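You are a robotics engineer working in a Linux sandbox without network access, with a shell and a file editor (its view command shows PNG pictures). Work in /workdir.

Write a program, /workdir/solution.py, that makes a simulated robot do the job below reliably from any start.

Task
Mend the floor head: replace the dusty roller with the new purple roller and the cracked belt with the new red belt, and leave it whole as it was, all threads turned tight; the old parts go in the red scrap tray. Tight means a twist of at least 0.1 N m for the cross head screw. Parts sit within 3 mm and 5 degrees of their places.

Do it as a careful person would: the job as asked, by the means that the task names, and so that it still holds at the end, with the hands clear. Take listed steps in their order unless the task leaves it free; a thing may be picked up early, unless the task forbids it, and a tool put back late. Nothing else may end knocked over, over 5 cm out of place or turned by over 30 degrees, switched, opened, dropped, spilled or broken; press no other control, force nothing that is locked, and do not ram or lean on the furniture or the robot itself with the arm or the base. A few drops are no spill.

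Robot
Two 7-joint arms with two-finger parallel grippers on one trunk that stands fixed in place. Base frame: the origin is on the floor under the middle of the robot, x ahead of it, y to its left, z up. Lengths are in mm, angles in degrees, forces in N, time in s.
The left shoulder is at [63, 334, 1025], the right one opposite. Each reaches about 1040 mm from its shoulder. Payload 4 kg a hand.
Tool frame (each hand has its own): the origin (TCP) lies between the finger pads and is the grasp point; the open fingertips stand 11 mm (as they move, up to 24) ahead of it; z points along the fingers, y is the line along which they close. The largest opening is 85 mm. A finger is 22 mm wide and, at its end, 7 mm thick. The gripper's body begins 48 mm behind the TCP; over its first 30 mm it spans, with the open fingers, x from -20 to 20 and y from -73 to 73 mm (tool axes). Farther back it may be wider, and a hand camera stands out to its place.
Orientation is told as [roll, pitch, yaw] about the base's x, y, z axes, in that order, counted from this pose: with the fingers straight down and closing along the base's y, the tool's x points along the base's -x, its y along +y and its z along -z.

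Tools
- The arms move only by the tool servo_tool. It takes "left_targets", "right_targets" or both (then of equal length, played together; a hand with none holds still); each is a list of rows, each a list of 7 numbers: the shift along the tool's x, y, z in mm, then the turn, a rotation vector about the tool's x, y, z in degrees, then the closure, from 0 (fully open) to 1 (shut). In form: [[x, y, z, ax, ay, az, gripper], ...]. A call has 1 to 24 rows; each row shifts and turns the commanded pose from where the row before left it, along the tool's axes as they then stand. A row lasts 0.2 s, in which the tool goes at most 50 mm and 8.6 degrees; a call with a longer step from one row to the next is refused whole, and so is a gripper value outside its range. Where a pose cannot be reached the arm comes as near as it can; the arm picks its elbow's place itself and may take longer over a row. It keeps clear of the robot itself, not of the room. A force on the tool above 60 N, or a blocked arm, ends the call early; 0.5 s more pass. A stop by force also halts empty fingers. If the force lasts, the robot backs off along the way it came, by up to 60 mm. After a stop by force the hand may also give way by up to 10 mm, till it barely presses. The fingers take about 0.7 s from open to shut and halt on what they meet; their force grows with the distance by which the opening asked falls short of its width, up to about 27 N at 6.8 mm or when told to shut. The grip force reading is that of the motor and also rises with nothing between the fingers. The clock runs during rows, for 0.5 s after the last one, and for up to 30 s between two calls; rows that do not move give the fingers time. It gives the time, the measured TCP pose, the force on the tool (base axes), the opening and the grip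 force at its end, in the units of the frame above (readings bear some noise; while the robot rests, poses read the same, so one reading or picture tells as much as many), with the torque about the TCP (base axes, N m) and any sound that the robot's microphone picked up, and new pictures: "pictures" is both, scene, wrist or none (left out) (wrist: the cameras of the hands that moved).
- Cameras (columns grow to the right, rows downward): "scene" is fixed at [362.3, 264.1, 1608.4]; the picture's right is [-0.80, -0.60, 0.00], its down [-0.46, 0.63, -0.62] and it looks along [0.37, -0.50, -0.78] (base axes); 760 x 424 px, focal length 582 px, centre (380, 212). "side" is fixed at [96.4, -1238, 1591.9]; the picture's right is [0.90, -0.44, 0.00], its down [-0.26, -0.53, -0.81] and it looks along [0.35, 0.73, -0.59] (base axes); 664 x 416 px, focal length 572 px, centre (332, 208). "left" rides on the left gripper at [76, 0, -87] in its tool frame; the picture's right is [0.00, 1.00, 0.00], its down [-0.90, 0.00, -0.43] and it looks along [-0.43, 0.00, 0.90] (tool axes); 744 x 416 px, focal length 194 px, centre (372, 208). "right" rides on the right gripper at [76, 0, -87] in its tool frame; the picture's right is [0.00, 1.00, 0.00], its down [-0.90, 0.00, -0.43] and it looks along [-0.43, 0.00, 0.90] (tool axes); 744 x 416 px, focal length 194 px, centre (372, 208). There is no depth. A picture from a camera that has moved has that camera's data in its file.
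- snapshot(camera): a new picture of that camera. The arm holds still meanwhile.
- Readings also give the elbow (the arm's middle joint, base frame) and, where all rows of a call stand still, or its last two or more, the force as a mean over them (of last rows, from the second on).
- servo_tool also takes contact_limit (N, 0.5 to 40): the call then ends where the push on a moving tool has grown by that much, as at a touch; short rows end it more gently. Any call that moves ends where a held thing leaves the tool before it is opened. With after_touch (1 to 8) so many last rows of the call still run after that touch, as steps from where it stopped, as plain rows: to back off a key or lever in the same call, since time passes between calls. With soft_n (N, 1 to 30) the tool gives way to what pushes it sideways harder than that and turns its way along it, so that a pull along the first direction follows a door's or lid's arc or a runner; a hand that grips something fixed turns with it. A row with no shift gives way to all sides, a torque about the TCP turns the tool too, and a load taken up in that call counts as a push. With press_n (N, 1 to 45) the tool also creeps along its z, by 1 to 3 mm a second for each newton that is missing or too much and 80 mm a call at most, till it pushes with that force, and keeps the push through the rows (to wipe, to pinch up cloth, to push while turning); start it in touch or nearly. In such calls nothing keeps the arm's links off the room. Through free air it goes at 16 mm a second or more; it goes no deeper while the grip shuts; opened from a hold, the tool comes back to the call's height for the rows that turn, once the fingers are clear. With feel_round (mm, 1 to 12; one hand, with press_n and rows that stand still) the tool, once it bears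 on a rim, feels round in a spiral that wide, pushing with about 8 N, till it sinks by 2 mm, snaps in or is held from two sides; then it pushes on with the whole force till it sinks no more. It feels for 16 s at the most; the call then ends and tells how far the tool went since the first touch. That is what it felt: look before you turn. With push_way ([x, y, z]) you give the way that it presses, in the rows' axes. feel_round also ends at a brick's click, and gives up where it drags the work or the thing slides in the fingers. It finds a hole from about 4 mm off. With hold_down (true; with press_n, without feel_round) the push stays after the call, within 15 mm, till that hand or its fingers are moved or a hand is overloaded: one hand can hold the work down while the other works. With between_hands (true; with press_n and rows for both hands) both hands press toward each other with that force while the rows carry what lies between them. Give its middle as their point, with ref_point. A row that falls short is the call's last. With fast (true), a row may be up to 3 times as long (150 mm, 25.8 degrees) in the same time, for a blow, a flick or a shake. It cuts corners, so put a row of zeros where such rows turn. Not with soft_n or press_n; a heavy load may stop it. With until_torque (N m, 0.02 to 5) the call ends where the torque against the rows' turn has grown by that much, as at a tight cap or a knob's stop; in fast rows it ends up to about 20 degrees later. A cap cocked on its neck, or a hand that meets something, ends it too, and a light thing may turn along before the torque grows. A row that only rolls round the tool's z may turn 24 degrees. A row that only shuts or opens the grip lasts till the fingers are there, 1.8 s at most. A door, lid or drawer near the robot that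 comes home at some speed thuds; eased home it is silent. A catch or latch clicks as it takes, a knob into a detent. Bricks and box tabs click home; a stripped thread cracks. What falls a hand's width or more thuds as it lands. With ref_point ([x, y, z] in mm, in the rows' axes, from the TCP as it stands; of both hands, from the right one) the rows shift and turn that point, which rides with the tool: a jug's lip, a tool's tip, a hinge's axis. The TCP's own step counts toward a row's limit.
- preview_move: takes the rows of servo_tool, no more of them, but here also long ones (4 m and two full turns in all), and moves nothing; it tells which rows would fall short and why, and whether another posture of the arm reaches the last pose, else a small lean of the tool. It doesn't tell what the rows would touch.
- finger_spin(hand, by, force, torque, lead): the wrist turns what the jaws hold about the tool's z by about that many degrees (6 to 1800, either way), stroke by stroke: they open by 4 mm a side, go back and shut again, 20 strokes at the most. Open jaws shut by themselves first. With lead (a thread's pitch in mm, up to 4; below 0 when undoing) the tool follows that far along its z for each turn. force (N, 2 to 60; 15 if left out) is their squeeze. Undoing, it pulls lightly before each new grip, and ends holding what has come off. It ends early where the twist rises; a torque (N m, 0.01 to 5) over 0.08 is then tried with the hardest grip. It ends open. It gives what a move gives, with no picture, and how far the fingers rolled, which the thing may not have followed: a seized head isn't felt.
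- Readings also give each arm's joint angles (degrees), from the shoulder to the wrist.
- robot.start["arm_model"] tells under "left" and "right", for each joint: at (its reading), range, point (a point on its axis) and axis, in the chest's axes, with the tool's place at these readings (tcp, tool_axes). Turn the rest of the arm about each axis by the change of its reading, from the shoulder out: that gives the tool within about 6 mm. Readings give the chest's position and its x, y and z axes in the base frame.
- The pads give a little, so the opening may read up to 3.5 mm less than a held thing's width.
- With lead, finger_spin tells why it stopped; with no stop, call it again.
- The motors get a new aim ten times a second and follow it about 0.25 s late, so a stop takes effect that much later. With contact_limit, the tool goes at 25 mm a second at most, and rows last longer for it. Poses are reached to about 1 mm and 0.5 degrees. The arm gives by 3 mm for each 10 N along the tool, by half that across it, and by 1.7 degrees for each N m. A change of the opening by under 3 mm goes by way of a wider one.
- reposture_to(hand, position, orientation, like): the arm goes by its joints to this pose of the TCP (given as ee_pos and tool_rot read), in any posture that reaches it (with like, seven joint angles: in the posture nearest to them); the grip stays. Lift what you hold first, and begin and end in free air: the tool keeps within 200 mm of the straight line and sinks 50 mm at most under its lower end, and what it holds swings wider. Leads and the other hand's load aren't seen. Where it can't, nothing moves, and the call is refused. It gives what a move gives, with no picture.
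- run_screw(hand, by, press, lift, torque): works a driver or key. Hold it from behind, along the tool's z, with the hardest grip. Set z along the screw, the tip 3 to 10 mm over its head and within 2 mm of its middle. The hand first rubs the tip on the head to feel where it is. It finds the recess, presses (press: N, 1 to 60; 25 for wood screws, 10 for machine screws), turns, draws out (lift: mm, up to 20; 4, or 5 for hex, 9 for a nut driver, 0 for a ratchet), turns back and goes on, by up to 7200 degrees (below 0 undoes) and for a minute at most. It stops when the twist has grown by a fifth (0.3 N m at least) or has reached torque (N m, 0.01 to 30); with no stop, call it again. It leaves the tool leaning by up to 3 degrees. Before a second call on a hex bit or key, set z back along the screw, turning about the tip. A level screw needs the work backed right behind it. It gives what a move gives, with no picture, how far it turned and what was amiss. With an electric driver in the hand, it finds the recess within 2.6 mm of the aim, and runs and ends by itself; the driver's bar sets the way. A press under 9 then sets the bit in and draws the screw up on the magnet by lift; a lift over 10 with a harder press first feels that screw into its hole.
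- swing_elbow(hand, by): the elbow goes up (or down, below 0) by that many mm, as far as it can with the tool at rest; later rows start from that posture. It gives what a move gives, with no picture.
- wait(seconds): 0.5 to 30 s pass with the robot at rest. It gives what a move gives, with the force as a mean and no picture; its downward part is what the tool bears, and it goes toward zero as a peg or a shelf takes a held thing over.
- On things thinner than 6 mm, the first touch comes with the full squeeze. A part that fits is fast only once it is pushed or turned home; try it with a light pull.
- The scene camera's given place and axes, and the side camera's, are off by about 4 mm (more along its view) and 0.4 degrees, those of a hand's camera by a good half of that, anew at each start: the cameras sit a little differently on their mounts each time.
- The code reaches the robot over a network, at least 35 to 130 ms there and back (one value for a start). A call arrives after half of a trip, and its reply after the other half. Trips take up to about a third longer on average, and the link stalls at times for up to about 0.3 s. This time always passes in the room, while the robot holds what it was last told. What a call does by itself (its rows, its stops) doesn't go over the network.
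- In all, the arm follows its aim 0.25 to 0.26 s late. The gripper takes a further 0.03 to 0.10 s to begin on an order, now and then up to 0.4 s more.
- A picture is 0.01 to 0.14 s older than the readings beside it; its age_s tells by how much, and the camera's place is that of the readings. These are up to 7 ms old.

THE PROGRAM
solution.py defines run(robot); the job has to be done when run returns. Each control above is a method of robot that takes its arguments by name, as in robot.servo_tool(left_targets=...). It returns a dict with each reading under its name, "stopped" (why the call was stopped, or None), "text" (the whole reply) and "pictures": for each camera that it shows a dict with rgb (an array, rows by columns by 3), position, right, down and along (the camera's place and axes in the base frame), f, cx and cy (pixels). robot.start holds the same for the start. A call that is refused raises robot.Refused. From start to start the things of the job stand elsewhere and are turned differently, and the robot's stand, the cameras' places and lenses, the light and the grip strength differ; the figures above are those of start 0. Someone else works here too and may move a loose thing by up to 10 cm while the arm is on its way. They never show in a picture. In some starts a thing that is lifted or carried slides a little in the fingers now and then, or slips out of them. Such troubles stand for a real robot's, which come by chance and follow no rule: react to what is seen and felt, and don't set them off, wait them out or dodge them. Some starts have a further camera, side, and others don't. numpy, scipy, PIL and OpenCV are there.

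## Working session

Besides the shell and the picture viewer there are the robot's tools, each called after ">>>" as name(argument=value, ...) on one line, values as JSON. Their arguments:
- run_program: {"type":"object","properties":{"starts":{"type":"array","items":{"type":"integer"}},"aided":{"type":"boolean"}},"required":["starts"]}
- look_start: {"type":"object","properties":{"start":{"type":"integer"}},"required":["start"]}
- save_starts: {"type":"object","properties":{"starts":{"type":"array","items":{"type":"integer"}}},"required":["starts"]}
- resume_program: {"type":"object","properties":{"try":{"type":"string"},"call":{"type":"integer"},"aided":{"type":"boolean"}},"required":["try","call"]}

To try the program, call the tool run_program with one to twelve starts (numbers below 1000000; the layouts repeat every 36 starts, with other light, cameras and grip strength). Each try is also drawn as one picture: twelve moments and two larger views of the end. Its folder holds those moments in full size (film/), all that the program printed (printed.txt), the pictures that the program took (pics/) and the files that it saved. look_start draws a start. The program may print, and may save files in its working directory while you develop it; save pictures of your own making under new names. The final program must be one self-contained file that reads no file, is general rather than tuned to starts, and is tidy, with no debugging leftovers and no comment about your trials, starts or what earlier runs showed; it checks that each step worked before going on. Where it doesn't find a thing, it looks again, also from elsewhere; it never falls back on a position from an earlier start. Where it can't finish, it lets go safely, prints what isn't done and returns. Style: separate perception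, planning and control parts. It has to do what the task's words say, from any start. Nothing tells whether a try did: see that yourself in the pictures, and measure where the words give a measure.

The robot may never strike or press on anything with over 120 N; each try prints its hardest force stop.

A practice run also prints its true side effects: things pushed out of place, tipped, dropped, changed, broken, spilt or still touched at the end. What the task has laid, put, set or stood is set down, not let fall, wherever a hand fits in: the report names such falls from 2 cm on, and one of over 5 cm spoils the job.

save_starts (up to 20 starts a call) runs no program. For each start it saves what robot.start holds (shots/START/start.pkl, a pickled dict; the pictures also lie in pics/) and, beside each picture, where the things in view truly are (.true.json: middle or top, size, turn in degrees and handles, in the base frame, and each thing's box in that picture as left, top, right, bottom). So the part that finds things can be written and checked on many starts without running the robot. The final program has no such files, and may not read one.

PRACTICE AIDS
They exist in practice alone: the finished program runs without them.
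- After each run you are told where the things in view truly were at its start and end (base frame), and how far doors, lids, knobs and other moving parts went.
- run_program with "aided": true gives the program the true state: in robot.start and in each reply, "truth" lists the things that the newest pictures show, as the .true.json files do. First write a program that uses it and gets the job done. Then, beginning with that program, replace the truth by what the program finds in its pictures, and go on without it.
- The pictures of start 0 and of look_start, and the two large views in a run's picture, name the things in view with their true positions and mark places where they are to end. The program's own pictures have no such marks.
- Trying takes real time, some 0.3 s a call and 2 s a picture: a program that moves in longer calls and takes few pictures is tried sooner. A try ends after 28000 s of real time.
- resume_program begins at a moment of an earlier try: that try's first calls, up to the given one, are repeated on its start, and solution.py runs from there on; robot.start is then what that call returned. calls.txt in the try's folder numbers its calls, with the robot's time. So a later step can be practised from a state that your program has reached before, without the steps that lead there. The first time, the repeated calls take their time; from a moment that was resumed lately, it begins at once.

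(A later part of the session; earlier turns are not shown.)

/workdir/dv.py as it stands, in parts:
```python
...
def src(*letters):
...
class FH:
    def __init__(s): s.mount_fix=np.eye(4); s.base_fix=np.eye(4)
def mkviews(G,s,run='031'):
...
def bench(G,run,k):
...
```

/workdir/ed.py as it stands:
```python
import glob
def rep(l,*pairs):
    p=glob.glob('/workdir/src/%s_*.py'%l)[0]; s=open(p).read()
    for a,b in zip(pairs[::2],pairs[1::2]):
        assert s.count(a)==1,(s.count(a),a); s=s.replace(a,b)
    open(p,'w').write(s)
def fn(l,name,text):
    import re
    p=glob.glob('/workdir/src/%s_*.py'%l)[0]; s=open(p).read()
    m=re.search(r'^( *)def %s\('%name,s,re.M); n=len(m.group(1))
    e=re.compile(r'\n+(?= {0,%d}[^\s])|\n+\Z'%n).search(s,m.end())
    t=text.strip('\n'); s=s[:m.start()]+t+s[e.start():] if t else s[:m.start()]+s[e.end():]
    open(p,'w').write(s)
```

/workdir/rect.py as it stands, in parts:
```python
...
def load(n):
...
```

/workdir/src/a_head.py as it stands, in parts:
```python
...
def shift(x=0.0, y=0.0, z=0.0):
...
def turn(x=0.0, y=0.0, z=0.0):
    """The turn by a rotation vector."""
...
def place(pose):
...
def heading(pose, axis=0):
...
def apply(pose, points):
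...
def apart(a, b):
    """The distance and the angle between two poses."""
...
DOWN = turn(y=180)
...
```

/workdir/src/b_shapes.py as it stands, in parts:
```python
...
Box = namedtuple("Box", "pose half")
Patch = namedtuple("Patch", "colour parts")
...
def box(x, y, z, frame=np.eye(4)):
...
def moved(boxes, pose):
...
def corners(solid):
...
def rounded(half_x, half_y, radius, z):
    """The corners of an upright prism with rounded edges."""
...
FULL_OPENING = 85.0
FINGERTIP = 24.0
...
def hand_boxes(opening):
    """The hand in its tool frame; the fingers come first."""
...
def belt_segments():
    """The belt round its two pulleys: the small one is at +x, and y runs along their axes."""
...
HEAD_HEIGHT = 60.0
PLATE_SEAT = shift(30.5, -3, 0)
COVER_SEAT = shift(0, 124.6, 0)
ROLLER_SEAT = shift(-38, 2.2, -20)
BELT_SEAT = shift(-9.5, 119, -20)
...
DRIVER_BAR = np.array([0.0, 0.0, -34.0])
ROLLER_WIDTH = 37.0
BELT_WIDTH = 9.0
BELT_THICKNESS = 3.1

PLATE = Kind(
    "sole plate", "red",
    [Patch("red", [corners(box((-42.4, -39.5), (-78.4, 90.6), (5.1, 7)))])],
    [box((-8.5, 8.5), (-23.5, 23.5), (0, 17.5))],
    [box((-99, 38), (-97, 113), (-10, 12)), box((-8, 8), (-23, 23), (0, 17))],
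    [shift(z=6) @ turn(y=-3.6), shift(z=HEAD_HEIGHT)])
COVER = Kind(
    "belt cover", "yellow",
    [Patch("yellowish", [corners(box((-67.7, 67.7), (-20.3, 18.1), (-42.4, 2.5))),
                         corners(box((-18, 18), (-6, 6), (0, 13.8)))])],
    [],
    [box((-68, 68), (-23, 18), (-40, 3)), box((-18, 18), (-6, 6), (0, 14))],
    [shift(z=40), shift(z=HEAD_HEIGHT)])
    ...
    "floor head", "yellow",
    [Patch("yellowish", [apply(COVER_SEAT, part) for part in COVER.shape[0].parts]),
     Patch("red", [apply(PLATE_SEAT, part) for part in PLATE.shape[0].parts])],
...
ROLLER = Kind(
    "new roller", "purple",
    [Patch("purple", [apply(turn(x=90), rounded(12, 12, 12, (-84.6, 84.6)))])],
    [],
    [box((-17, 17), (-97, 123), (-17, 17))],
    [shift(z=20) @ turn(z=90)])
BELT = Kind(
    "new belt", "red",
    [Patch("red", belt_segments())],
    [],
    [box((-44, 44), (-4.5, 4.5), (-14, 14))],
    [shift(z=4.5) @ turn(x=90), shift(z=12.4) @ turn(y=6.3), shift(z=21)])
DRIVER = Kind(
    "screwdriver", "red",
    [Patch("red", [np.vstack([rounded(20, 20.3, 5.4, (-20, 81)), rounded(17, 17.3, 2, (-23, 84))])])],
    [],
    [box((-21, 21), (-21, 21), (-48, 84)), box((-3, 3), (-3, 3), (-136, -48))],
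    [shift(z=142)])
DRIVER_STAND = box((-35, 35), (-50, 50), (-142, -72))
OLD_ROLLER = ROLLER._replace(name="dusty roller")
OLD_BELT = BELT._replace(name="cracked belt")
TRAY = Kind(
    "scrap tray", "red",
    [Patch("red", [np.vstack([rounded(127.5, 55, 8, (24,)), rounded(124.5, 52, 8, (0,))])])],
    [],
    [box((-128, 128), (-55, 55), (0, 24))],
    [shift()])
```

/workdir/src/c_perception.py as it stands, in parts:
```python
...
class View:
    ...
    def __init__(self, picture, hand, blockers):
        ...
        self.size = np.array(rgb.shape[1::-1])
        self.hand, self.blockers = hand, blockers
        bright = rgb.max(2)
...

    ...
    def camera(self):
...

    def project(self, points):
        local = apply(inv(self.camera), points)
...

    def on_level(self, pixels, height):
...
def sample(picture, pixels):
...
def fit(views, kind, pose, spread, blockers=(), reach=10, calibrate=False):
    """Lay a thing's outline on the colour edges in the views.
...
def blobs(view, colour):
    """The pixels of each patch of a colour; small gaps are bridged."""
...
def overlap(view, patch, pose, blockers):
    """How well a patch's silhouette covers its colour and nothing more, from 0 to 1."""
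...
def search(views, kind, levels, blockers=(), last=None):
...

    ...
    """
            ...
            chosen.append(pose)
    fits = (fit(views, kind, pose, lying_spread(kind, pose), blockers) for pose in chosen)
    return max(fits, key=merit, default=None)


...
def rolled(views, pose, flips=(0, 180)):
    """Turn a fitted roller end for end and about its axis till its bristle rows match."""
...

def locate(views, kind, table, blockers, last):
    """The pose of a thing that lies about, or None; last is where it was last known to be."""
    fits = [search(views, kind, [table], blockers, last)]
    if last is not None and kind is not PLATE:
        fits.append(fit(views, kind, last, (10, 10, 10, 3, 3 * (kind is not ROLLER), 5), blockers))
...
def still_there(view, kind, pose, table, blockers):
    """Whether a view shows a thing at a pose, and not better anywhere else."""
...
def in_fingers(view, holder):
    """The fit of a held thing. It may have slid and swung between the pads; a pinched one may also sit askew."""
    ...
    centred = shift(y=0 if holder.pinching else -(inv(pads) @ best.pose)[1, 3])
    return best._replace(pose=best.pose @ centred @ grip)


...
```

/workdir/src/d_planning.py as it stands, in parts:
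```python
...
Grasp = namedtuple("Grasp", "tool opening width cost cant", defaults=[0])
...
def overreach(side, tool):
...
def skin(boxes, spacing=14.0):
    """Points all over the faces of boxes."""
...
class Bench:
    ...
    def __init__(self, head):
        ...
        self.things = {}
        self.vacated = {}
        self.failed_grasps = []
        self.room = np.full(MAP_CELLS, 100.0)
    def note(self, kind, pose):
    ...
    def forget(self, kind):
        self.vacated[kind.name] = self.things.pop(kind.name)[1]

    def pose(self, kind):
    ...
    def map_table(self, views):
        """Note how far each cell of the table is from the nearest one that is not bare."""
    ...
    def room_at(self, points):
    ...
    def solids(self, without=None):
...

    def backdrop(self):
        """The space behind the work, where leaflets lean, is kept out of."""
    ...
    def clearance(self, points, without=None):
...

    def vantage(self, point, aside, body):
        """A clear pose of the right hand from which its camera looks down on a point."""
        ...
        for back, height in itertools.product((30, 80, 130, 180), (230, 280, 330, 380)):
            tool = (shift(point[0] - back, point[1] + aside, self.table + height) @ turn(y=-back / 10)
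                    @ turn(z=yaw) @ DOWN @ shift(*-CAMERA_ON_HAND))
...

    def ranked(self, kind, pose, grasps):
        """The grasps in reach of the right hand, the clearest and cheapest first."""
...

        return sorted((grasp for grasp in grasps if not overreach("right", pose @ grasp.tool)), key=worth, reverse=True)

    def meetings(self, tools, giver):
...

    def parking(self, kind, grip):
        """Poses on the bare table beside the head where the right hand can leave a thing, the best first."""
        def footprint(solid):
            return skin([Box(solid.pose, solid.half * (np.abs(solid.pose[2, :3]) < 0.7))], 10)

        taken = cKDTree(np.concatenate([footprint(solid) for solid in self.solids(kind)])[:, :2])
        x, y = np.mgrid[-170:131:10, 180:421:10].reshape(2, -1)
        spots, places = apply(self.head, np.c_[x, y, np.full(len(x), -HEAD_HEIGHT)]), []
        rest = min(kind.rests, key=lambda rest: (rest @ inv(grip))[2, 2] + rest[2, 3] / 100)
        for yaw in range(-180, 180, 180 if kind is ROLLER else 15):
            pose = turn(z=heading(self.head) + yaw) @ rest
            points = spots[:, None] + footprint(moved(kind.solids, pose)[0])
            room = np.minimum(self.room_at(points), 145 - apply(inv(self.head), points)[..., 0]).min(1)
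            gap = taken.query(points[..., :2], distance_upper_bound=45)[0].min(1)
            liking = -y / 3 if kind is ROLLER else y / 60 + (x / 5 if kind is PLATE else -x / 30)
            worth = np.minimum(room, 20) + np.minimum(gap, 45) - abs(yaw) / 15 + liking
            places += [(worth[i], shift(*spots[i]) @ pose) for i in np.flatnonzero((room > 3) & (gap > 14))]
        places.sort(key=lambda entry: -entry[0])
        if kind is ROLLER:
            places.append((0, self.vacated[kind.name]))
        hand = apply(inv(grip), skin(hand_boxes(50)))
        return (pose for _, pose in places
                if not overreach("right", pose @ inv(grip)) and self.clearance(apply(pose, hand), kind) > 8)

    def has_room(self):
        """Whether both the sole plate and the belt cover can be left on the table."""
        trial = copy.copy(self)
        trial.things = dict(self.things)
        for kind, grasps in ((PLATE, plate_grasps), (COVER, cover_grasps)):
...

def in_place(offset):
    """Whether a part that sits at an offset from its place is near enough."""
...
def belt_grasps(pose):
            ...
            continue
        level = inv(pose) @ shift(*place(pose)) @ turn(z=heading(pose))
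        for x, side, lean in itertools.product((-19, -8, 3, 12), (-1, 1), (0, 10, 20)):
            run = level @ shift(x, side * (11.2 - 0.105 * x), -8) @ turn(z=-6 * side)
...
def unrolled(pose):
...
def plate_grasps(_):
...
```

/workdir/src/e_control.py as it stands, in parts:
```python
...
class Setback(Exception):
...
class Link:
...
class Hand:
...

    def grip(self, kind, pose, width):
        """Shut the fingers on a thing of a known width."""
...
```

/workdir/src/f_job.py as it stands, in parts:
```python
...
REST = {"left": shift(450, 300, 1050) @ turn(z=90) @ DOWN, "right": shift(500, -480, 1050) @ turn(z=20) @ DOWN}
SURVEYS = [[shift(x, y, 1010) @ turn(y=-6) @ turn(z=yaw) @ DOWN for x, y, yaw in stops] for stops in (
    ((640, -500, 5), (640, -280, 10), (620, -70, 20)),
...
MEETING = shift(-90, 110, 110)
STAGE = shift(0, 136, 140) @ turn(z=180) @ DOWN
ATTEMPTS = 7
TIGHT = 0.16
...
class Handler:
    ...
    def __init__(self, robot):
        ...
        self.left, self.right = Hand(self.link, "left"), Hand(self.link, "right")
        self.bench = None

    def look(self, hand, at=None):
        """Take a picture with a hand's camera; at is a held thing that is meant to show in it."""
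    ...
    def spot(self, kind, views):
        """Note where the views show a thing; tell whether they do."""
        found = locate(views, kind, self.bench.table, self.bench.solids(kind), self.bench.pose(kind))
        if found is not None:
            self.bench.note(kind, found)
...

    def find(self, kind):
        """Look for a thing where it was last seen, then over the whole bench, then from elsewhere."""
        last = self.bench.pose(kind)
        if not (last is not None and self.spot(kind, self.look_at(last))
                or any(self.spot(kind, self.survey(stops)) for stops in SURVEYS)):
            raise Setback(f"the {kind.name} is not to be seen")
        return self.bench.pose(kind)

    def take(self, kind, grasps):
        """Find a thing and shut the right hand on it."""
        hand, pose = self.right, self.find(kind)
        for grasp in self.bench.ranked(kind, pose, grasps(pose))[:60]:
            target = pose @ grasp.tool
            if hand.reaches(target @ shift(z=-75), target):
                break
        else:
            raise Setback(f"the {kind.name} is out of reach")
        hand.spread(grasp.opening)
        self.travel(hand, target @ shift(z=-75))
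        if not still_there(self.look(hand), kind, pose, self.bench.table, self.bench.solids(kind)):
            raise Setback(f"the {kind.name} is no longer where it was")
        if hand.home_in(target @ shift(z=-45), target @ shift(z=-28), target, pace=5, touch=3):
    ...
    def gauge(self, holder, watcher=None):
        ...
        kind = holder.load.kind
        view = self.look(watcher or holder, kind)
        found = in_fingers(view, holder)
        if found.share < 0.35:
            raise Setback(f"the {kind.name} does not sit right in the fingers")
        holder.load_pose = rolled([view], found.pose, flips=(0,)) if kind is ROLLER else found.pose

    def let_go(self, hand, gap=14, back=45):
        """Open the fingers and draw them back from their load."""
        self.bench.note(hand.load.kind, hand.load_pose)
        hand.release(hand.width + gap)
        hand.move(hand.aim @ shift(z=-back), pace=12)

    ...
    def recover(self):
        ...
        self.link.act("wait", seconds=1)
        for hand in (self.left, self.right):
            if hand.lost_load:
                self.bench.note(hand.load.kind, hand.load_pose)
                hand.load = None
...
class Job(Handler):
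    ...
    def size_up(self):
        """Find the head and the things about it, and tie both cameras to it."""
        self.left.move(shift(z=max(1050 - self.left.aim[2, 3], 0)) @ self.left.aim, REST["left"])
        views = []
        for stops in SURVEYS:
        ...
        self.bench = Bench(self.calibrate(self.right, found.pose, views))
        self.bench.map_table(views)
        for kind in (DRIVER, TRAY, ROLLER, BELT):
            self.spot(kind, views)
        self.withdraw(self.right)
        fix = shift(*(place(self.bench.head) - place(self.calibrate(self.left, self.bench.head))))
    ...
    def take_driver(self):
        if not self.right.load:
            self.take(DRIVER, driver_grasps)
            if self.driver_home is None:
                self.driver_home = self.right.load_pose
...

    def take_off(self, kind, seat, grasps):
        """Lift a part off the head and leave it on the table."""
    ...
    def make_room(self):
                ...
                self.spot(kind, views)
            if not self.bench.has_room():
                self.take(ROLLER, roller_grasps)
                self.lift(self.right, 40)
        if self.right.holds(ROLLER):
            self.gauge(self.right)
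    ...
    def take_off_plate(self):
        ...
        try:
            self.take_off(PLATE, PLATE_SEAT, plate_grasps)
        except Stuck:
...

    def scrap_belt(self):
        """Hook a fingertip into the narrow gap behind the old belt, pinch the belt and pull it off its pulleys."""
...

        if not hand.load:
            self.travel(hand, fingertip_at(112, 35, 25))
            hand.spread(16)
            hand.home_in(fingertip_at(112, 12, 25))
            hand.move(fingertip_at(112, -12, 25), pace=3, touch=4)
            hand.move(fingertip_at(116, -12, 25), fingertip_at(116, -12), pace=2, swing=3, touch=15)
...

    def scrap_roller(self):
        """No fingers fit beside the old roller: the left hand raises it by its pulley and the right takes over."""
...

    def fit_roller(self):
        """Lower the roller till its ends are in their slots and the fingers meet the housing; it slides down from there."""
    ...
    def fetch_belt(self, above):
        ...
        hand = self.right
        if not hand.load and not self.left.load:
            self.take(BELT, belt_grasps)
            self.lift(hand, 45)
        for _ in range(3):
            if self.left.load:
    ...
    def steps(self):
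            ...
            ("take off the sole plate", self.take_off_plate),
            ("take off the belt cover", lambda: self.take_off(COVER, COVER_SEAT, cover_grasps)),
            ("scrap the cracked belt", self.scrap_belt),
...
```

```bash
cd /workdir; cp -r src /tmp/src_047; cat > x.py <<'E'
from ed import *
import re
# ---- shapes
rep('b','shift(z=6) @ turn(y=-3.6)','shift(z=2.4) @ turn(y=3.6)',
'''    [Patch("yellowish", [corners(box((-67.7, 67.7), (-20.3, 18.1), (-42.4, 2.5))),
                         corners(box((-18, 18), (-6, 6), (0, 13.8)))])],
''','''    [Patch("yellowish", [corners(solid) for solid in (
        COVER_HANDLE, box((-67.7, 67.7), (-20.3, 18.1), (0, 2.5)), box((-67.7, 67.7), (15.6, 18.1), (-41, 2.5)),
        box((-67.7, -65.2), (-22.3, 18.1), (-41, 2.5)), box((65.2, 67.7), (-22.3, 18.1), (-41, 2.5)))])],
''','''(-23, 18), (-40, 3)), box((-18, 18), (-6, 6), (0, 14))]''','''(-23, 18), (-40, 3)), COVER_HANDLE]''',
'''BELT_THICKNESS = 3.1
''','''BELT_THICKNESS = 3.1
COVER_HANDLE = box((-18, 18), (-6, 6), (0, 13.8))
OPEN_HEAD_WALLS = [box((-14, 68), (-100, 101), (-60, -1)), box((-68, -62), (-100, 101), (-60, -1))]
''',
'''[apply(COVER_SEAT, part) for part in COVER.shape[0].parts]),''','''[apply(COVER_SEAT, corners(solid))
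                         for solid in (box((-67.7, 67.7), (-20.3, 18.1), (-42.4, 2.5)), COVER_HANDLE)]),''',
'[box((-99, 38), (-97, 113), (-10, 12)), box((-8, 8), (-23, 23), (0, 17))]','[box((-99, 38), (-97, 113), (-6, 9)), box((-8, 8), (-23, 23), (0, 17))]',
'''OLD_ROLLER = ROLLER._replace(name="dusty roller")
OLD_BELT = BELT._replace(name="cracked belt")
''','''# The old parts have no telling colour; they show as what has changed since an earlier picture.
OLD_ROLLER = ROLLER._replace(name="dusty roller", colour="changed",
                             shape=[Patch("changed", [apply(turn(x=90), rounded(14, 14, 14, (-123, 97)))])])
OLD_BELT = BELT._replace(name="cracked belt", colour="changed", shape=[Patch("changed", belt_segments())])
''')
# ---- perception
rep('c','''    def project(self, points):''','''    def compare(self, earlier, level):
        """Add the layer of what has changed since an earlier view from the same place."""
        spots = self.on_level(np.indices(self.size).T.reshape(-1, 2), level).reshape(self.rgb.shape)
        now, before = np.log(self.rgb + 12), np.log(sample(earlier.rgb, earlier.project(spots)) + 12)
        now -= np.median(now - before, axis=(0, 1))
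        change = np.maximum(cv2.erode(before, None) - now, now - cv2.dilate(before, None)).max(2)
        change = ndimage.grey_closing(change, 3)
        self.layers["changed"] = 100 * change, np.float32(change > 0.2)

    def project(self, points):''')
fn('c','guesses','''
def extent(kind):
    """The middle of a thing's coloured part and its lengths along its axes."""
    points = np.concatenate(kind.shape[0].parts)
    return (points.min(0) + points.max(0)) / 2, np.ptp(points, axis=0)


def tumbles(kind):
    """Poses over a level in which a fallen thing may have come to lie."""
    middle, lengths = extent(kind)
    sides = [turn(z=90)] if lengths.argmax() == 1 else [turn(x=(90 if kind is COVER else 45) * i) for i in range(4)]
    for side, slope, height in itertools.product(sides, (-22, 0, 22), (10, 30, 50, 70)):
        yield shift(z=height) @ turn(y=slope) @ side @ shift(*-middle)


def guesses(view, kind, rests):
    """Poses in which a thing that lies in one of some rests would give rise to a blob of the view."""
    middle, lengths = extent(kind)
    for pixels, rest in itertools.product(blobs(view, kind.colour), rests):
        spots = view.on_level(pixels, apply(rest, middle)[2])[:, :2]
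        centre, sides, angle = cv2.minAreaRect(np.float32(spots))
        if 0.4 < max(sides) / lengths.max() < 3 and norm(centre - view.camera[:2, 3]) < 500:
            for yaw in angle + np.arange(0, 360, 90):
                pose = turn(z=yaw) @ rest
                yield shift(*(centre - apply(pose, middle)[:2])) @ pose
''')
fn('c','search','''
def search(views, kind, levels, blockers=(), last=None, fallen=False):
    """The best fit of a thing anywhere in the views, or None.

    The plate and the standing cover look alike from both ends, so they are taken to face about as they last did.
    """
    rests = [shift(z=level) @ rest for rest in (tumbles(kind) if fallen else kind.rests) for level in levels]
    poses = [pose for view in views for pose in guesses(view, kind, rests)]
    if last is not None and (kind is PLATE or kind is COVER and not fallen):
        poses = [pose for pose in poses if pose[:3, 0] @ last[:3, 0] > 0]
    poses.sort(key=lambda pose: -sum(overlap(view, patch, pose, blockers) for view in views for patch in kind.shape))
    chosen = []
    for pose in poses:
        if len(chosen) < (50 if fallen else 12) and all(max(apart(pose, other)) > 10 + 5 * fallen for other in chosen):
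            chosen.append(pose)
    fits = (fit(views, kind, pose, freedoms(kind, pose, fallen), blockers) for pose in chosen)
    return max(fits, key=merit, default=None)
''')
fn('c','lying_spread','''
def freedoms(kind, pose, fallen):
    """How far a lying thing may be from a guess, in its own axes. The plate's thin stripe hardly tells its height."""
    if fallen:
        return [15, 15, 15, 10, 0 if extent(kind)[1].argmax() == 1 else 10, 10]
    upright = np.abs(pose[2, :3]) > 0.7
    return [*np.where(upright, 0 if kind is PLATE else 5, 20), *np.where(upright, 10, 0.02)]
''')
rep('c','def locate(views, kind, table, blockers, last):','def locate(views, kind, table, blockers, last, fallen):',
'blockers, last)]','blockers, last, fallen)]','if last is not None and kind is not PLATE:','if last is not None and kind is not PLATE and not fallen:')
# ---- planning
rep('d','''        self.vacated = {}
''','''        self.fallen = set()
        self.vacated = {}
''','''        self.vacated[kind.name] = self.things.pop(kind.name)[1]
''','''        pose = self.things.pop(kind.name)[1]
        if kind.name not in self.fallen:
            self.vacated[kind.name] = pose
        self.fallen.discard(kind.name)

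    def note_fall(self, kind, pose):
        self.note(kind, shift(z=self.table - pose[2, 3]) @ pose)
        self.fallen.add(kind.name)
''','''    def backdrop(self):''','''    def screens(self, kind):
        """What may hide a thing; a fallen one may lie in the open head."""
        if kind.name in self.fallen:
            return moved(OPEN_HEAD_WALLS, self.head)
        return self.solids(kind)

    def in_channel(self, roller):
        """Whether a roller lies so deep in the head that no fingers fit beside it."""
        x, y, z = apply(inv(self.head @ ROLLER_SEAT) @ roller, ROLLER_MIDDLE) - ROLLER_MIDDLE
        return abs(x) < 12 and abs(y) < 30 and z < 16

    def in_tray(self, kind):
        spine = corners(kind.solids[0]) * (kind.solids[0].half > 20)
        return np.all(np.abs(apply(inv(self.pose(TRAY)) @ self.pose(kind), spine)) < (125, 45, 35))

    def backdrop(self):''')
rep('b','ROLLER_WIDTH = 37.0\n','ROLLER_MIDDLE = np.array([0.0, 13.0, 0.0])\nROLLER_WIDTH = 37.0\n')
rep('d','def vantage(self, point, aside, body):','def vantage(self, point, body):','point[1] + aside,','point[1],')
rep('d','''        return sorted((grasp for grasp in grasps if not overreach("right", pose @ grasp.tool)), key=worth, reverse=True)
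''','''        return sorted((grasp for grasp in grasps if self.allows(pose @ grasp.tool, grasp.opening)), key=worth, reverse=True)
''','''    def ranked(self''','''    def allows(self, tool, opening):
        """Whether the right hand can be at a pose without overreaching or sinking into the table."""
        lowest = min(corners(solid)[:, 2].min() for solid in moved(hand_boxes(opening), tool))
        return not overreach("right", tool) and tool[2, 2] < -0.2 and lowest > self.table - 10

    def ranked(self''')
fn('d','parking','''
    def parking(self, kind, grip):
        """Poses on the bare table beside the head where the right hand can leave a thing, the best first."""
        def footprint(solid):
            return skin([Box(solid.pose, solid.half * (np.abs(solid.pose[2, :3]) < 0.7))], 10)

        taken = cKDTree(np.concatenate([footprint(solid) for solid in self.solids(kind)])[:, :2])
        x, y = np.mgrid[-170:131:10, 180:421:10].reshape(2, -1)
        spots, places = apply(self.head, np.c_[x, y, np.full(len(x), -HEAD_HEIGHT)]), []
        liking = x / 10 - y / 3 if kind is ROLLER else y / 60 - x / 30 if kind is PLATE else y / 10 - np.abs(x) / 10
        for yaw in range(-180, 180, 180 if kind is ROLLER else 15):
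            pose = turn(z=heading(self.head) + yaw) @ rest_for(kind, grip)
            points = spots[:, None] + footprint(moved(kind.solids, pose)[0])
            room = np.minimum(self.room_at(points), 145 - apply(inv(self.head), points)[..., 0]).min(1)
            for i in np.flatnonzero(room > 3):
                gap = taken.query(points[i, :, :2], distance_upper_bound=45)[0].min()
                if gap > 14:
                    places.append((min(room[i], 20) + min(gap, 35) - abs(yaw) / 15 + liking[i], shift(*spots[i]) @ pose))
        places.sort(key=lambda entry: -entry[0])
        if kind is ROLLER:
            places.append((0, unrolled(self.vacated[kind.name])[0]))
        hand, tried = apply(inv(grip), skin(hand_boxes(50))), []
        for _, pose in places:
            if not overreach("right", pose @ inv(grip)) and all(np.abs((pose - other) @ np.diag([50, 50, 50, 1])).max() > 15 for other in tried):
                tried.append(pose)
                if self.clearance(apply(pose, hand), kind) > 8 and self.allows(pose @ inv(grip), 50):
                    yield pose
''')
fn('d','has_room','''
    def plate_parking(self, grip):
        """Those parking poses of the sole plate that leave room for the belt cover."""
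        trial = copy.copy(self)
        for pose in itertools.islice(self.parking(PLATE, grip), 60):
            trial.things = {**self.things, PLATE.name: (PLATE, pose)}
            if next(trial.parking(COVER, inv(cover_grasps(np.eye(4))[0].tool)), None) is not None:
                yield pose
''')
rep('d','''def in_place(offset):''','''def rest_for(kind, grip):
    """The way of lying in which a held thing leaves the hand most upright."""
    return min(kind.rests, key=lambda rest: (rest @ inv(grip))[2, 2] + rest[2, 3] / 100)


def in_place(offset):''','''        level = inv(pose) @ shift(*place(pose)) @ turn(z=heading(pose))
''','''        level = turn(x=-90 * np.sign(pose[2, 1]))
''')
fn('d','cover_grasps','''
def cover_grasps(pose):
    """Across the handle; on the handle's ends if the cover lies on its side."""
    if pose[2, 2] > 0.8:
        return [Grasp(shift(z=27.5) @ turn(z=yaw) @ DOWN, 28, 12, cost) for yaw, cost in ((180, 0), (0, 6))]
    grasps = []
    for slant, yaw in itertools.product((-75, -65, -55, 55, 65, 75), (90, 270)):
        tool = shift(z=16.8) @ turn(x=slant) @ turn(z=yaw) @ DOWN @ shift(z=7 - FINGERTIP)
        grasps.append(Grasp(tool, 50, 36, abs(slant) / 20))
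    return grasps
''')
# ---- control
rep('e','''    def grip(self, kind''','''    def reposture(self, pose, joints):
        """Go by the joints to an upright pose, in the posture nearest to some joint angles."""
        self.link.act("reposture_to", hand=self.side, position=[*map(float, place(pose))],
                      orientation=[0.0, 0.0, float(heading(pose @ DOWN))], like=joints)
        self.aim = self.pose

    def grip(self, kind''')
# ---- job
rep('f','''SURVEYS = [''','''REST_JOINTS = {"left": [20, 20, 20, 80, -5, 80, -100], "right": [10, 25, 45, 80, -18, 82, -125]}
SURVEYS = [''','''STAGE = shift(0, 136, 140) @ turn(z=180) @ DOWN
''','''STAGES = {"left": shift(-110, 215, 140), "right": shift(0, 136, 140)}
WAY_TO_TRAY = ((-70, -270), (10, -150), (-80, -50), (10, 60), (-70, 150))
''')
s=open('src/f_job.py').read(); s=re.sub(r'ROLLER_SEARCH = .*\n','ROLLER_WIGGLES = ((1.0, 0), (1.5, 2), (1.5, -4), (2.0, 4), (2.5, -6), (2.5, 6))\n',s); open('src/f_job.py','w').write(s)
fn('f','look_at','''
    def look_down_on(self, points):
        hand, views = self.right, []
        for point in points:
            self.travel(hand, self.bench.vantage(point, hand.body() + hand_boxes(FULL_OPENING)))
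            hand.spread(FULL_OPENING)
            views.append(self.look(hand))
        return views

    def look_at(self, pose, all_round=False):
        """Look at a place from two sides, or from four."""
        asides = [(0, y, 0) for y in sorted((-55, 55), key=lambda y: abs(pose[1, 3] + y - self.right.aim[1, 3]))]
        if all_round:
            asides = [(0, 80, 0), (-80, 0, 0), (0, -80, 0), (110, 0, 0)]
        return self.look_down_on(place(pose) + asides)

    def look_for_changes(self):
        """Take the pictures of the way to the tray once more."""
        hand, views = self.right, []
        for earlier in self.earlier_views:
            self.travel(hand, earlier.tool)
            hand.spread(FULL_OPENING)
            views.append(self.look(hand))
            views[-1].compare(earlier, self.bench.table + HEAD_HEIGHT / 2)
        return views
''')
rep('c','self.hand, self.blockers = hand, blockers','self.hand, self.tool, self.blockers = hand, hand.pose, blockers')
rep('f','''        self.bench = None
''','''        self.bench = None
        self.earlier_views = []
''','''        found = locate(views, kind, self.bench.table, self.bench.solids(kind), self.bench.pose(kind))
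''','''        bench = self.bench
        found = locate(views, kind, bench.table, bench.screens(kind), bench.pose(kind), kind.name in bench.fallen)
''','''        if not still_there(self.look(hand), kind, pose, self.bench.table, self.bench.solids(kind)):
''','''        if not (kind.name in self.bench.fallen
                or still_there(self.look(hand), kind, pose, self.bench.table, self.bench.solids(kind))):
''')
fn('f','find','''
    def find(self, kind):
        """Look for a thing where it was last seen, then over the whole bench, then from elsewhere."""
        def look_closely():
            return self.spot(kind, self.look_at(self.bench.pose(kind), kind.name in self.bench.fallen))

        last = self.bench.pose(kind)
        if kind.colour == "changed":
            seen = self.spot(kind, self.look_for_changes())
        else:
            seen = last is not None and look_closely() or any(self.spot(kind, self.survey(stops)) for stops in SURVEYS)
            if seen and (last is None or apart(last, self.bench.pose(kind))[0] > 80):
                look_closely()
        if not seen:
            raise Setback(f"the {kind.name} is not to be seen")
        return self.bench.pose(kind)
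''')
rep('f','''    def take(self, kind, grasps):
        """Find a thing and shut the right hand on it."""
        hand, pose = self.right, self.find(kind)
''','''    def take(self, kind, grasps):
        """Shut the right hand on a thing that was just found."""
        hand, pose = self.right, self.bench.pose(kind)
''','''                self.bench.note(hand.load.kind, hand.load_pose)
                hand.load = None
''','''                self.bench.note_fall(hand.load.kind, hand.load_pose)
                hand.load = None
''','''            self.take(DRIVER, driver_grasps)
''','''            self.find(DRIVER)
            self.take(DRIVER, driver_grasps)
''','''        self.left.move(shift(z=max(1050 - self.left.aim[2, 3], 0)) @ self.left.aim, REST["left"])
''','''        for hand in (self.left, self.right):
            hand.reposture(REST[hand.side], REST_JOINTS[hand.side])
''','''        self.bench.map_table(views)
''','''        self.bench.map_table(views)
        self.bench.note(PLATE, self.bench.head @ PLATE_SEAT)
        self.bench.note(COVER, self.bench.head @ COVER_SEAT)
''')
fn('f','park','''
    def set_down_at_one_of(self, poses, gap=14):
        hand = self.right
        for pose in itertools.islice(poses, 40):
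            if hand.reaches(shift(z=80) @ hand.holding_at(pose), hand.holding_at(pose)):
                self.set_down(pose, gap)
                return
        raise Setback(f"there is no room for the {hand.load.kind.name}")

    def park(self):
        """Leave the right hand's load on the table."""
        kind, grip, _ = self.right.load
        self.set_down_at_one_of(self.bench.plate_parking(grip) if kind is PLATE else self.bench.parking(kind, grip))

    def pick_up(self, kind, grasps, height):
        """Find a thing and lift it with the right hand, unless that holds it already."""
        if not self.right.load:
            self.find(kind)
            self.take(kind, grasps)
            self.lift(self.right, height)
''')
fn('f','take_off','''
    def take_off(self, kind, grasps):
        """Lift a part off the head and leave it on the table."""
        self.pick_up(kind, grasps, 55 if kind is COVER else 30)
        with suppress(Setback):
            self.gauge(self.right)
        self.park()
''')
rep('f','''            if not self.bench.has_room():
                self.take(ROLLER, roller_grasps)
                self.lift(self.right, 40)
''','''            if next(self.bench.plate_parking(inv(plate_grasps(None)[0].tool)), None) is None:
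                self.pick_up(ROLLER, roller_grasps, 40)
''','self.take_off(PLATE, PLATE_SEAT, plate_grasps)','self.take_off(PLATE, plate_grasps)','self.take_off(COVER, COVER_SEAT, cover_grasps)','self.take_off(COVER, cover_grasps)',
'''        if not hand.load and not self.left.load:
            self.take(BELT, belt_grasps)
            self.lift(hand, 45)
''','''        if not self.left.load:
            self.pick_up(BELT, belt_grasps, 45)
''','''        if not hand.load:
            self.take(kind, grasps)
            self.lift(hand, 30)
        aside''','''        self.pick_up(kind, grasps, 30)
        if hand.load.grip[2, 2] > -0.8:
            self.park()
            self.pick_up(kind, grasps, 30)
        aside''')
fn('f','scrap','''
    def eye_way_to_tray(self):
        """See where the tray is, and keep the pictures: an old part that falls on the way will show against them."""
        self.earlier_views = self.look_down_on(apply(self.bench.head, [(x, y, 0) for x, y in WAY_TO_TRAY]))
        if not self.spot(TRAY, self.earlier_views[:2]):
            self.find(TRAY)

    def scrap(self, y):
        """Lay the right hand's load lengthwise in the tray, some way aside from its middle."""
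        tray, (kind, grip, _) = self.bench.pose(TRAY), self.right.load
        spot, rest = tray @ turn(z=0 if tray[0, 0] > 0 else 180) @ shift(0, y, 4), rest_for(kind, grip)
        rest = shift(x=-(rest @ kind.solids[0].pose)[0, 3]) @ rest
        self.set_down_at_one_of(sorted((spot @ turn(z=yaw) @ rest for yaw in (0, 180)),
                                       key=lambda pose: apart(pose, self.right.load_pose)[1]), gap=7)
''')
fn('f','scrap_belt','''
    def pull_off_belt(self):
        """Hook a fingertip into the narrow gap behind the old belt, pinch the belt and pull it off its pulleys."""
        hand, head = self.right, self.bench.head

        def fingertip_at(y, z, lean=0):
            return head @ shift(1, y, z) @ turn(x=-lean) @ shift(0, 8, FINGERTIP) @ turn(z=180) @ DOWN

        self.travel(hand, fingertip_at(112, 35, 25))
        hand.spread(16)
        hand.home_in(fingertip_at(112, 12, 25))
        hand.move(fingertip_at(112, -12, 25), pace=3, touch=4)
        hand.move(fingertip_at(116, -12, 25), fingertip_at(116, -12), pace=2, swing=3, touch=15)
        hand.move(fingertip_at(116, -33), pace=3, touch=15)
        hand.move(fingertip_at(114, -33), opening=0)
        hand.grip(OLD_BELT, head @ shift(y=3) @ BELT_SEAT, BELT_WIDTH)
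        hand.move(fingertip_at(128, -33), pace=2, touch=15)

    def scrap_belt(self):
        hand = self.right
        if not hand.load:
            if OLD_BELT.name in self.bench.fallen:
                self.find(OLD_BELT)
                if self.bench.in_tray(OLD_BELT):
                    return
                self.take(OLD_BELT, belt_grasps)
            else:
                self.eye_way_to_tray()
                hand.spread(16)
                self.pull_off_belt()
            self.lift(hand, 50)
        self.scrap(26)
''')
rep('f','''        hand.spread(16)
        hand.home_in(fingertip''','''        hand.home_in(fingertip''','''        self.travel(hand, fingertip_at(112, 35, 25))
''','''        hand.spread(16)
        self.travel(hand, fingertip_at(112, 35, 25))
''','''                hand.spread(16)
                self.pull_off_belt()''','''                self.pull_off_belt()''')
fn('f','scrap_roller','''
    def take_roller(self, kind):
        """No fingers fit beside a roller in the head: the left hand raises it by its pulley and the right takes over."""
        left, right, head, pose = self.left, self.right, self.bench.head, self.bench.pose(kind)
        if not self.bench.in_channel(pose):
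            self.take(kind, roller_grasps)
            return
        end = max(apply(inv(head) @ pose, ROLLER_MIDDLE + [(0, -102, 0), (0, 102, 0)]), key=lambda point: point[1])
        pulley, raised = (head @ shift(*point) @ turn(x=-35) @ turn(z=90) @ DOWN @ shift(z=-16)
                          for point in (end, (-38, end[1] - 4, 32)))
        middle = head @ shift(-38, 13, 6) @ turn(x=14)
        hold = middle @ turn(z=90) @ DOWN @ shift(z=-16)
        right.spread(50)
        self.travel(right, shift(y=-40) @ hold @ shift(z=-80))
        left.spread(42)
        self.travel(left, pulley @ shift(z=-60))
        left.move(pulley, pace=4, touch=5)
        left.grip(kind, pose, 31)
        left.move(raised, pace=3, touch=25)
        right.move(hold @ shift(z=-60))
        right.move(hold, pace=4, touch=5)
        try:
            right.grip(kind, middle @ shift(y=end[1] - 128), ROLLER_WIDTH)
            self.bench.forget(kind)
        except Setback:
            right.move(hold @ shift(z=-60), opening=50)
            left.move(pulley, pace=3, touch=10)
            raise
        finally:
            left.release(45)
        left.move(left.aim @ shift(z=-70), pace=15)
        self.withdraw(left)

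    def scrap_roller(self):
        if not self.right.load:
            if OLD_ROLLER.name not in self.bench.fallen:
                self.eye_way_to_tray()
            if not (OLD_ROLLER.name in self.bench.fallen and self.spot(OLD_ROLLER, self.look_for_changes())):
                self.bench.note(OLD_ROLLER, self.bench.head @ ROLLER_SEAT)
            if self.bench.in_tray(OLD_ROLLER):
                return
            self.take_roller(OLD_ROLLER)
            self.lift(self.right, 50)
        self.scrap(-18)
''')
fn('f','fit_roller','''
    def fetch_roller(self):
        """Get the new roller into the right hand with its square ends level; each new grip takes out some of its roll."""
        hand = self.right
        for _ in range(4):
            if not hand.load:
                self.find(ROLLER)
                self.take_roller(ROLLER)
                self.lift(hand, 45)
            self.gauge(hand)
            level, roll = unrolled(DOWN @ hand.load.grip)
            hand.load_pose = hand.pose @ DOWN @ level @ turn(y=np.clip(roll, -20, 20))
            if abs(roll) < 10:
                return
            self.park()
        raise Setback("the new roller does not sit right in the fingers")

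    def fit_roller(self):
        """Wiggle the roller's ends into their slots till the fingers meet the housing; it slides down from there."""
        hand, seat = self.right, self.bench.head @ ROLLER_SEAT

        def sunk():
            return hand.load_pose[2, 3] < seat[2, 3] + 24.5

        self.fetch_roller()
        self.travel(hand, hand.holding_at(shift(z=60) @ seat))
        self.fetch_roller()
        hand.move(hand.holding_at(shift(z=50) @ seat), pace=8, swing=3)
        hand.home_in(*(hand.holding_at(seat @ shift(0, 0.3, height)) for height in (42, 34, 16)), pace=2, touch=1.5)
        for radius, roll in ROLLER_WIGGLES:
            if not sunk():
                height = hand.load_pose[2, 3] - seat[2, 3]
                ring = [seat @ shift(radius * np.cos(angle), radius * np.sin(angle), height) @ turn(y=roll)
                        for angle in np.radians(range(0, 400, 40))]
                hand.push((0, 0, -1), 2.5, [hand.holding_at(pose) for pose in ring], soft_n=3)
                note("roller wiggle", place(inv(seat) @ hand.load_pose))
        hand.press(4, 8, soft_n=1)
        note("roller", place(inv(seat) @ hand.load_pose))
        if not sunk():
            hand.shove(z=25, pace=5)
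            raise Setback("the new roller's ends missed their slots")
        self.let_go(hand, gap=3.3)
        self.bench.fallen.add(ROLLER.name)
        self.press_home(ROLLER, ROLLER_SEAT, [(0, y, ROLLER_WIDTH / 2) for y in (-62, 62)])
        self.bench.note(ROLLER, seat)
''')
rep('f','''        holder.load_pose = rolled([view], found.pose, flips=(0,)) if kind is ROLLER else found.pose
''','''        holder.load_pose = found.pose
''','''        view = self.look(watcher or holder, kind)
        found = in_fingers(view, holder)
''','''        found = in_fingers(self.look(watcher or holder, kind), holder)
''')
rep('c','''    return best._replace(pose=best.pose @ centred @ grip)
''','''    if kind is ROLLER:
        grip = inv(best.pose) @ rolled([view], best.pose @ grip, flips=(0,))
    return best._replace(pose=best.pose @ centred @ grip)
''')
E
python x.py; sed -i 's/s.base_fix=np.eye(4)$/s.base_fix=np.eye(4); s.pose=np.eye(4)/' dv.py; python mk.py 14 4; cat > x.py <<'E'
# joint angles for the rest poses
import pickle,numpy as np
from scipy.optimize import least_squares
from dv import src
G={}; exec(src(*'abcdef'),G); t,sh=G['turn'],G['shift']
M=pickle.load(open('shots/0/start.pkl','rb'))['arm_model']
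for s in ('left','right'):
    m=M[s]; T0=np.eye(4); T0[:3,:3]=np.array(m['tool_axes']).T; T0[:3,3]=m['tcp']
    def fk(q):
        T=sh(z=1025)
        for a,p,ax,v in zip(m['at'],m['point'],m['axis'],q): T=T@sh(*p)@t(*np.array(ax)*(v-a))@sh(*-np.array(p))
        return T@T0
    q=np.array(m['at'],float)
    for P in G['steps'](fk(q),G['REST'][s],20,5):
        q0=q; q=least_squares(lambda q:np.r_[G['place'](fk(q))-G['place'](P),5*G['rotvec'](np.linalg.inv(P)@fk(q)),.1*(q-q0)],q).x
    print(s,q.round())
E
python x.py; python t12.py 2>&1 | tail -12
```

```text
left [ 8. 12.  4. 92. -1. 76. 87.]
right [  10.   25.   45.   80.  -18.   82. -125.]
042_start20 sole plate None 0.9
Traceback (most recent call last):
  File "/workdir/t12.py", line 8, in <module>
    t=time.time(); grip=inv(g(0)[0].tool) if g else inv(roller_grasps(np.eye(4))[0].tool)
                            ~^^^
  File "<string>", line 848, in cover_grasps
TypeError: 'int' object is not subscriptable
```

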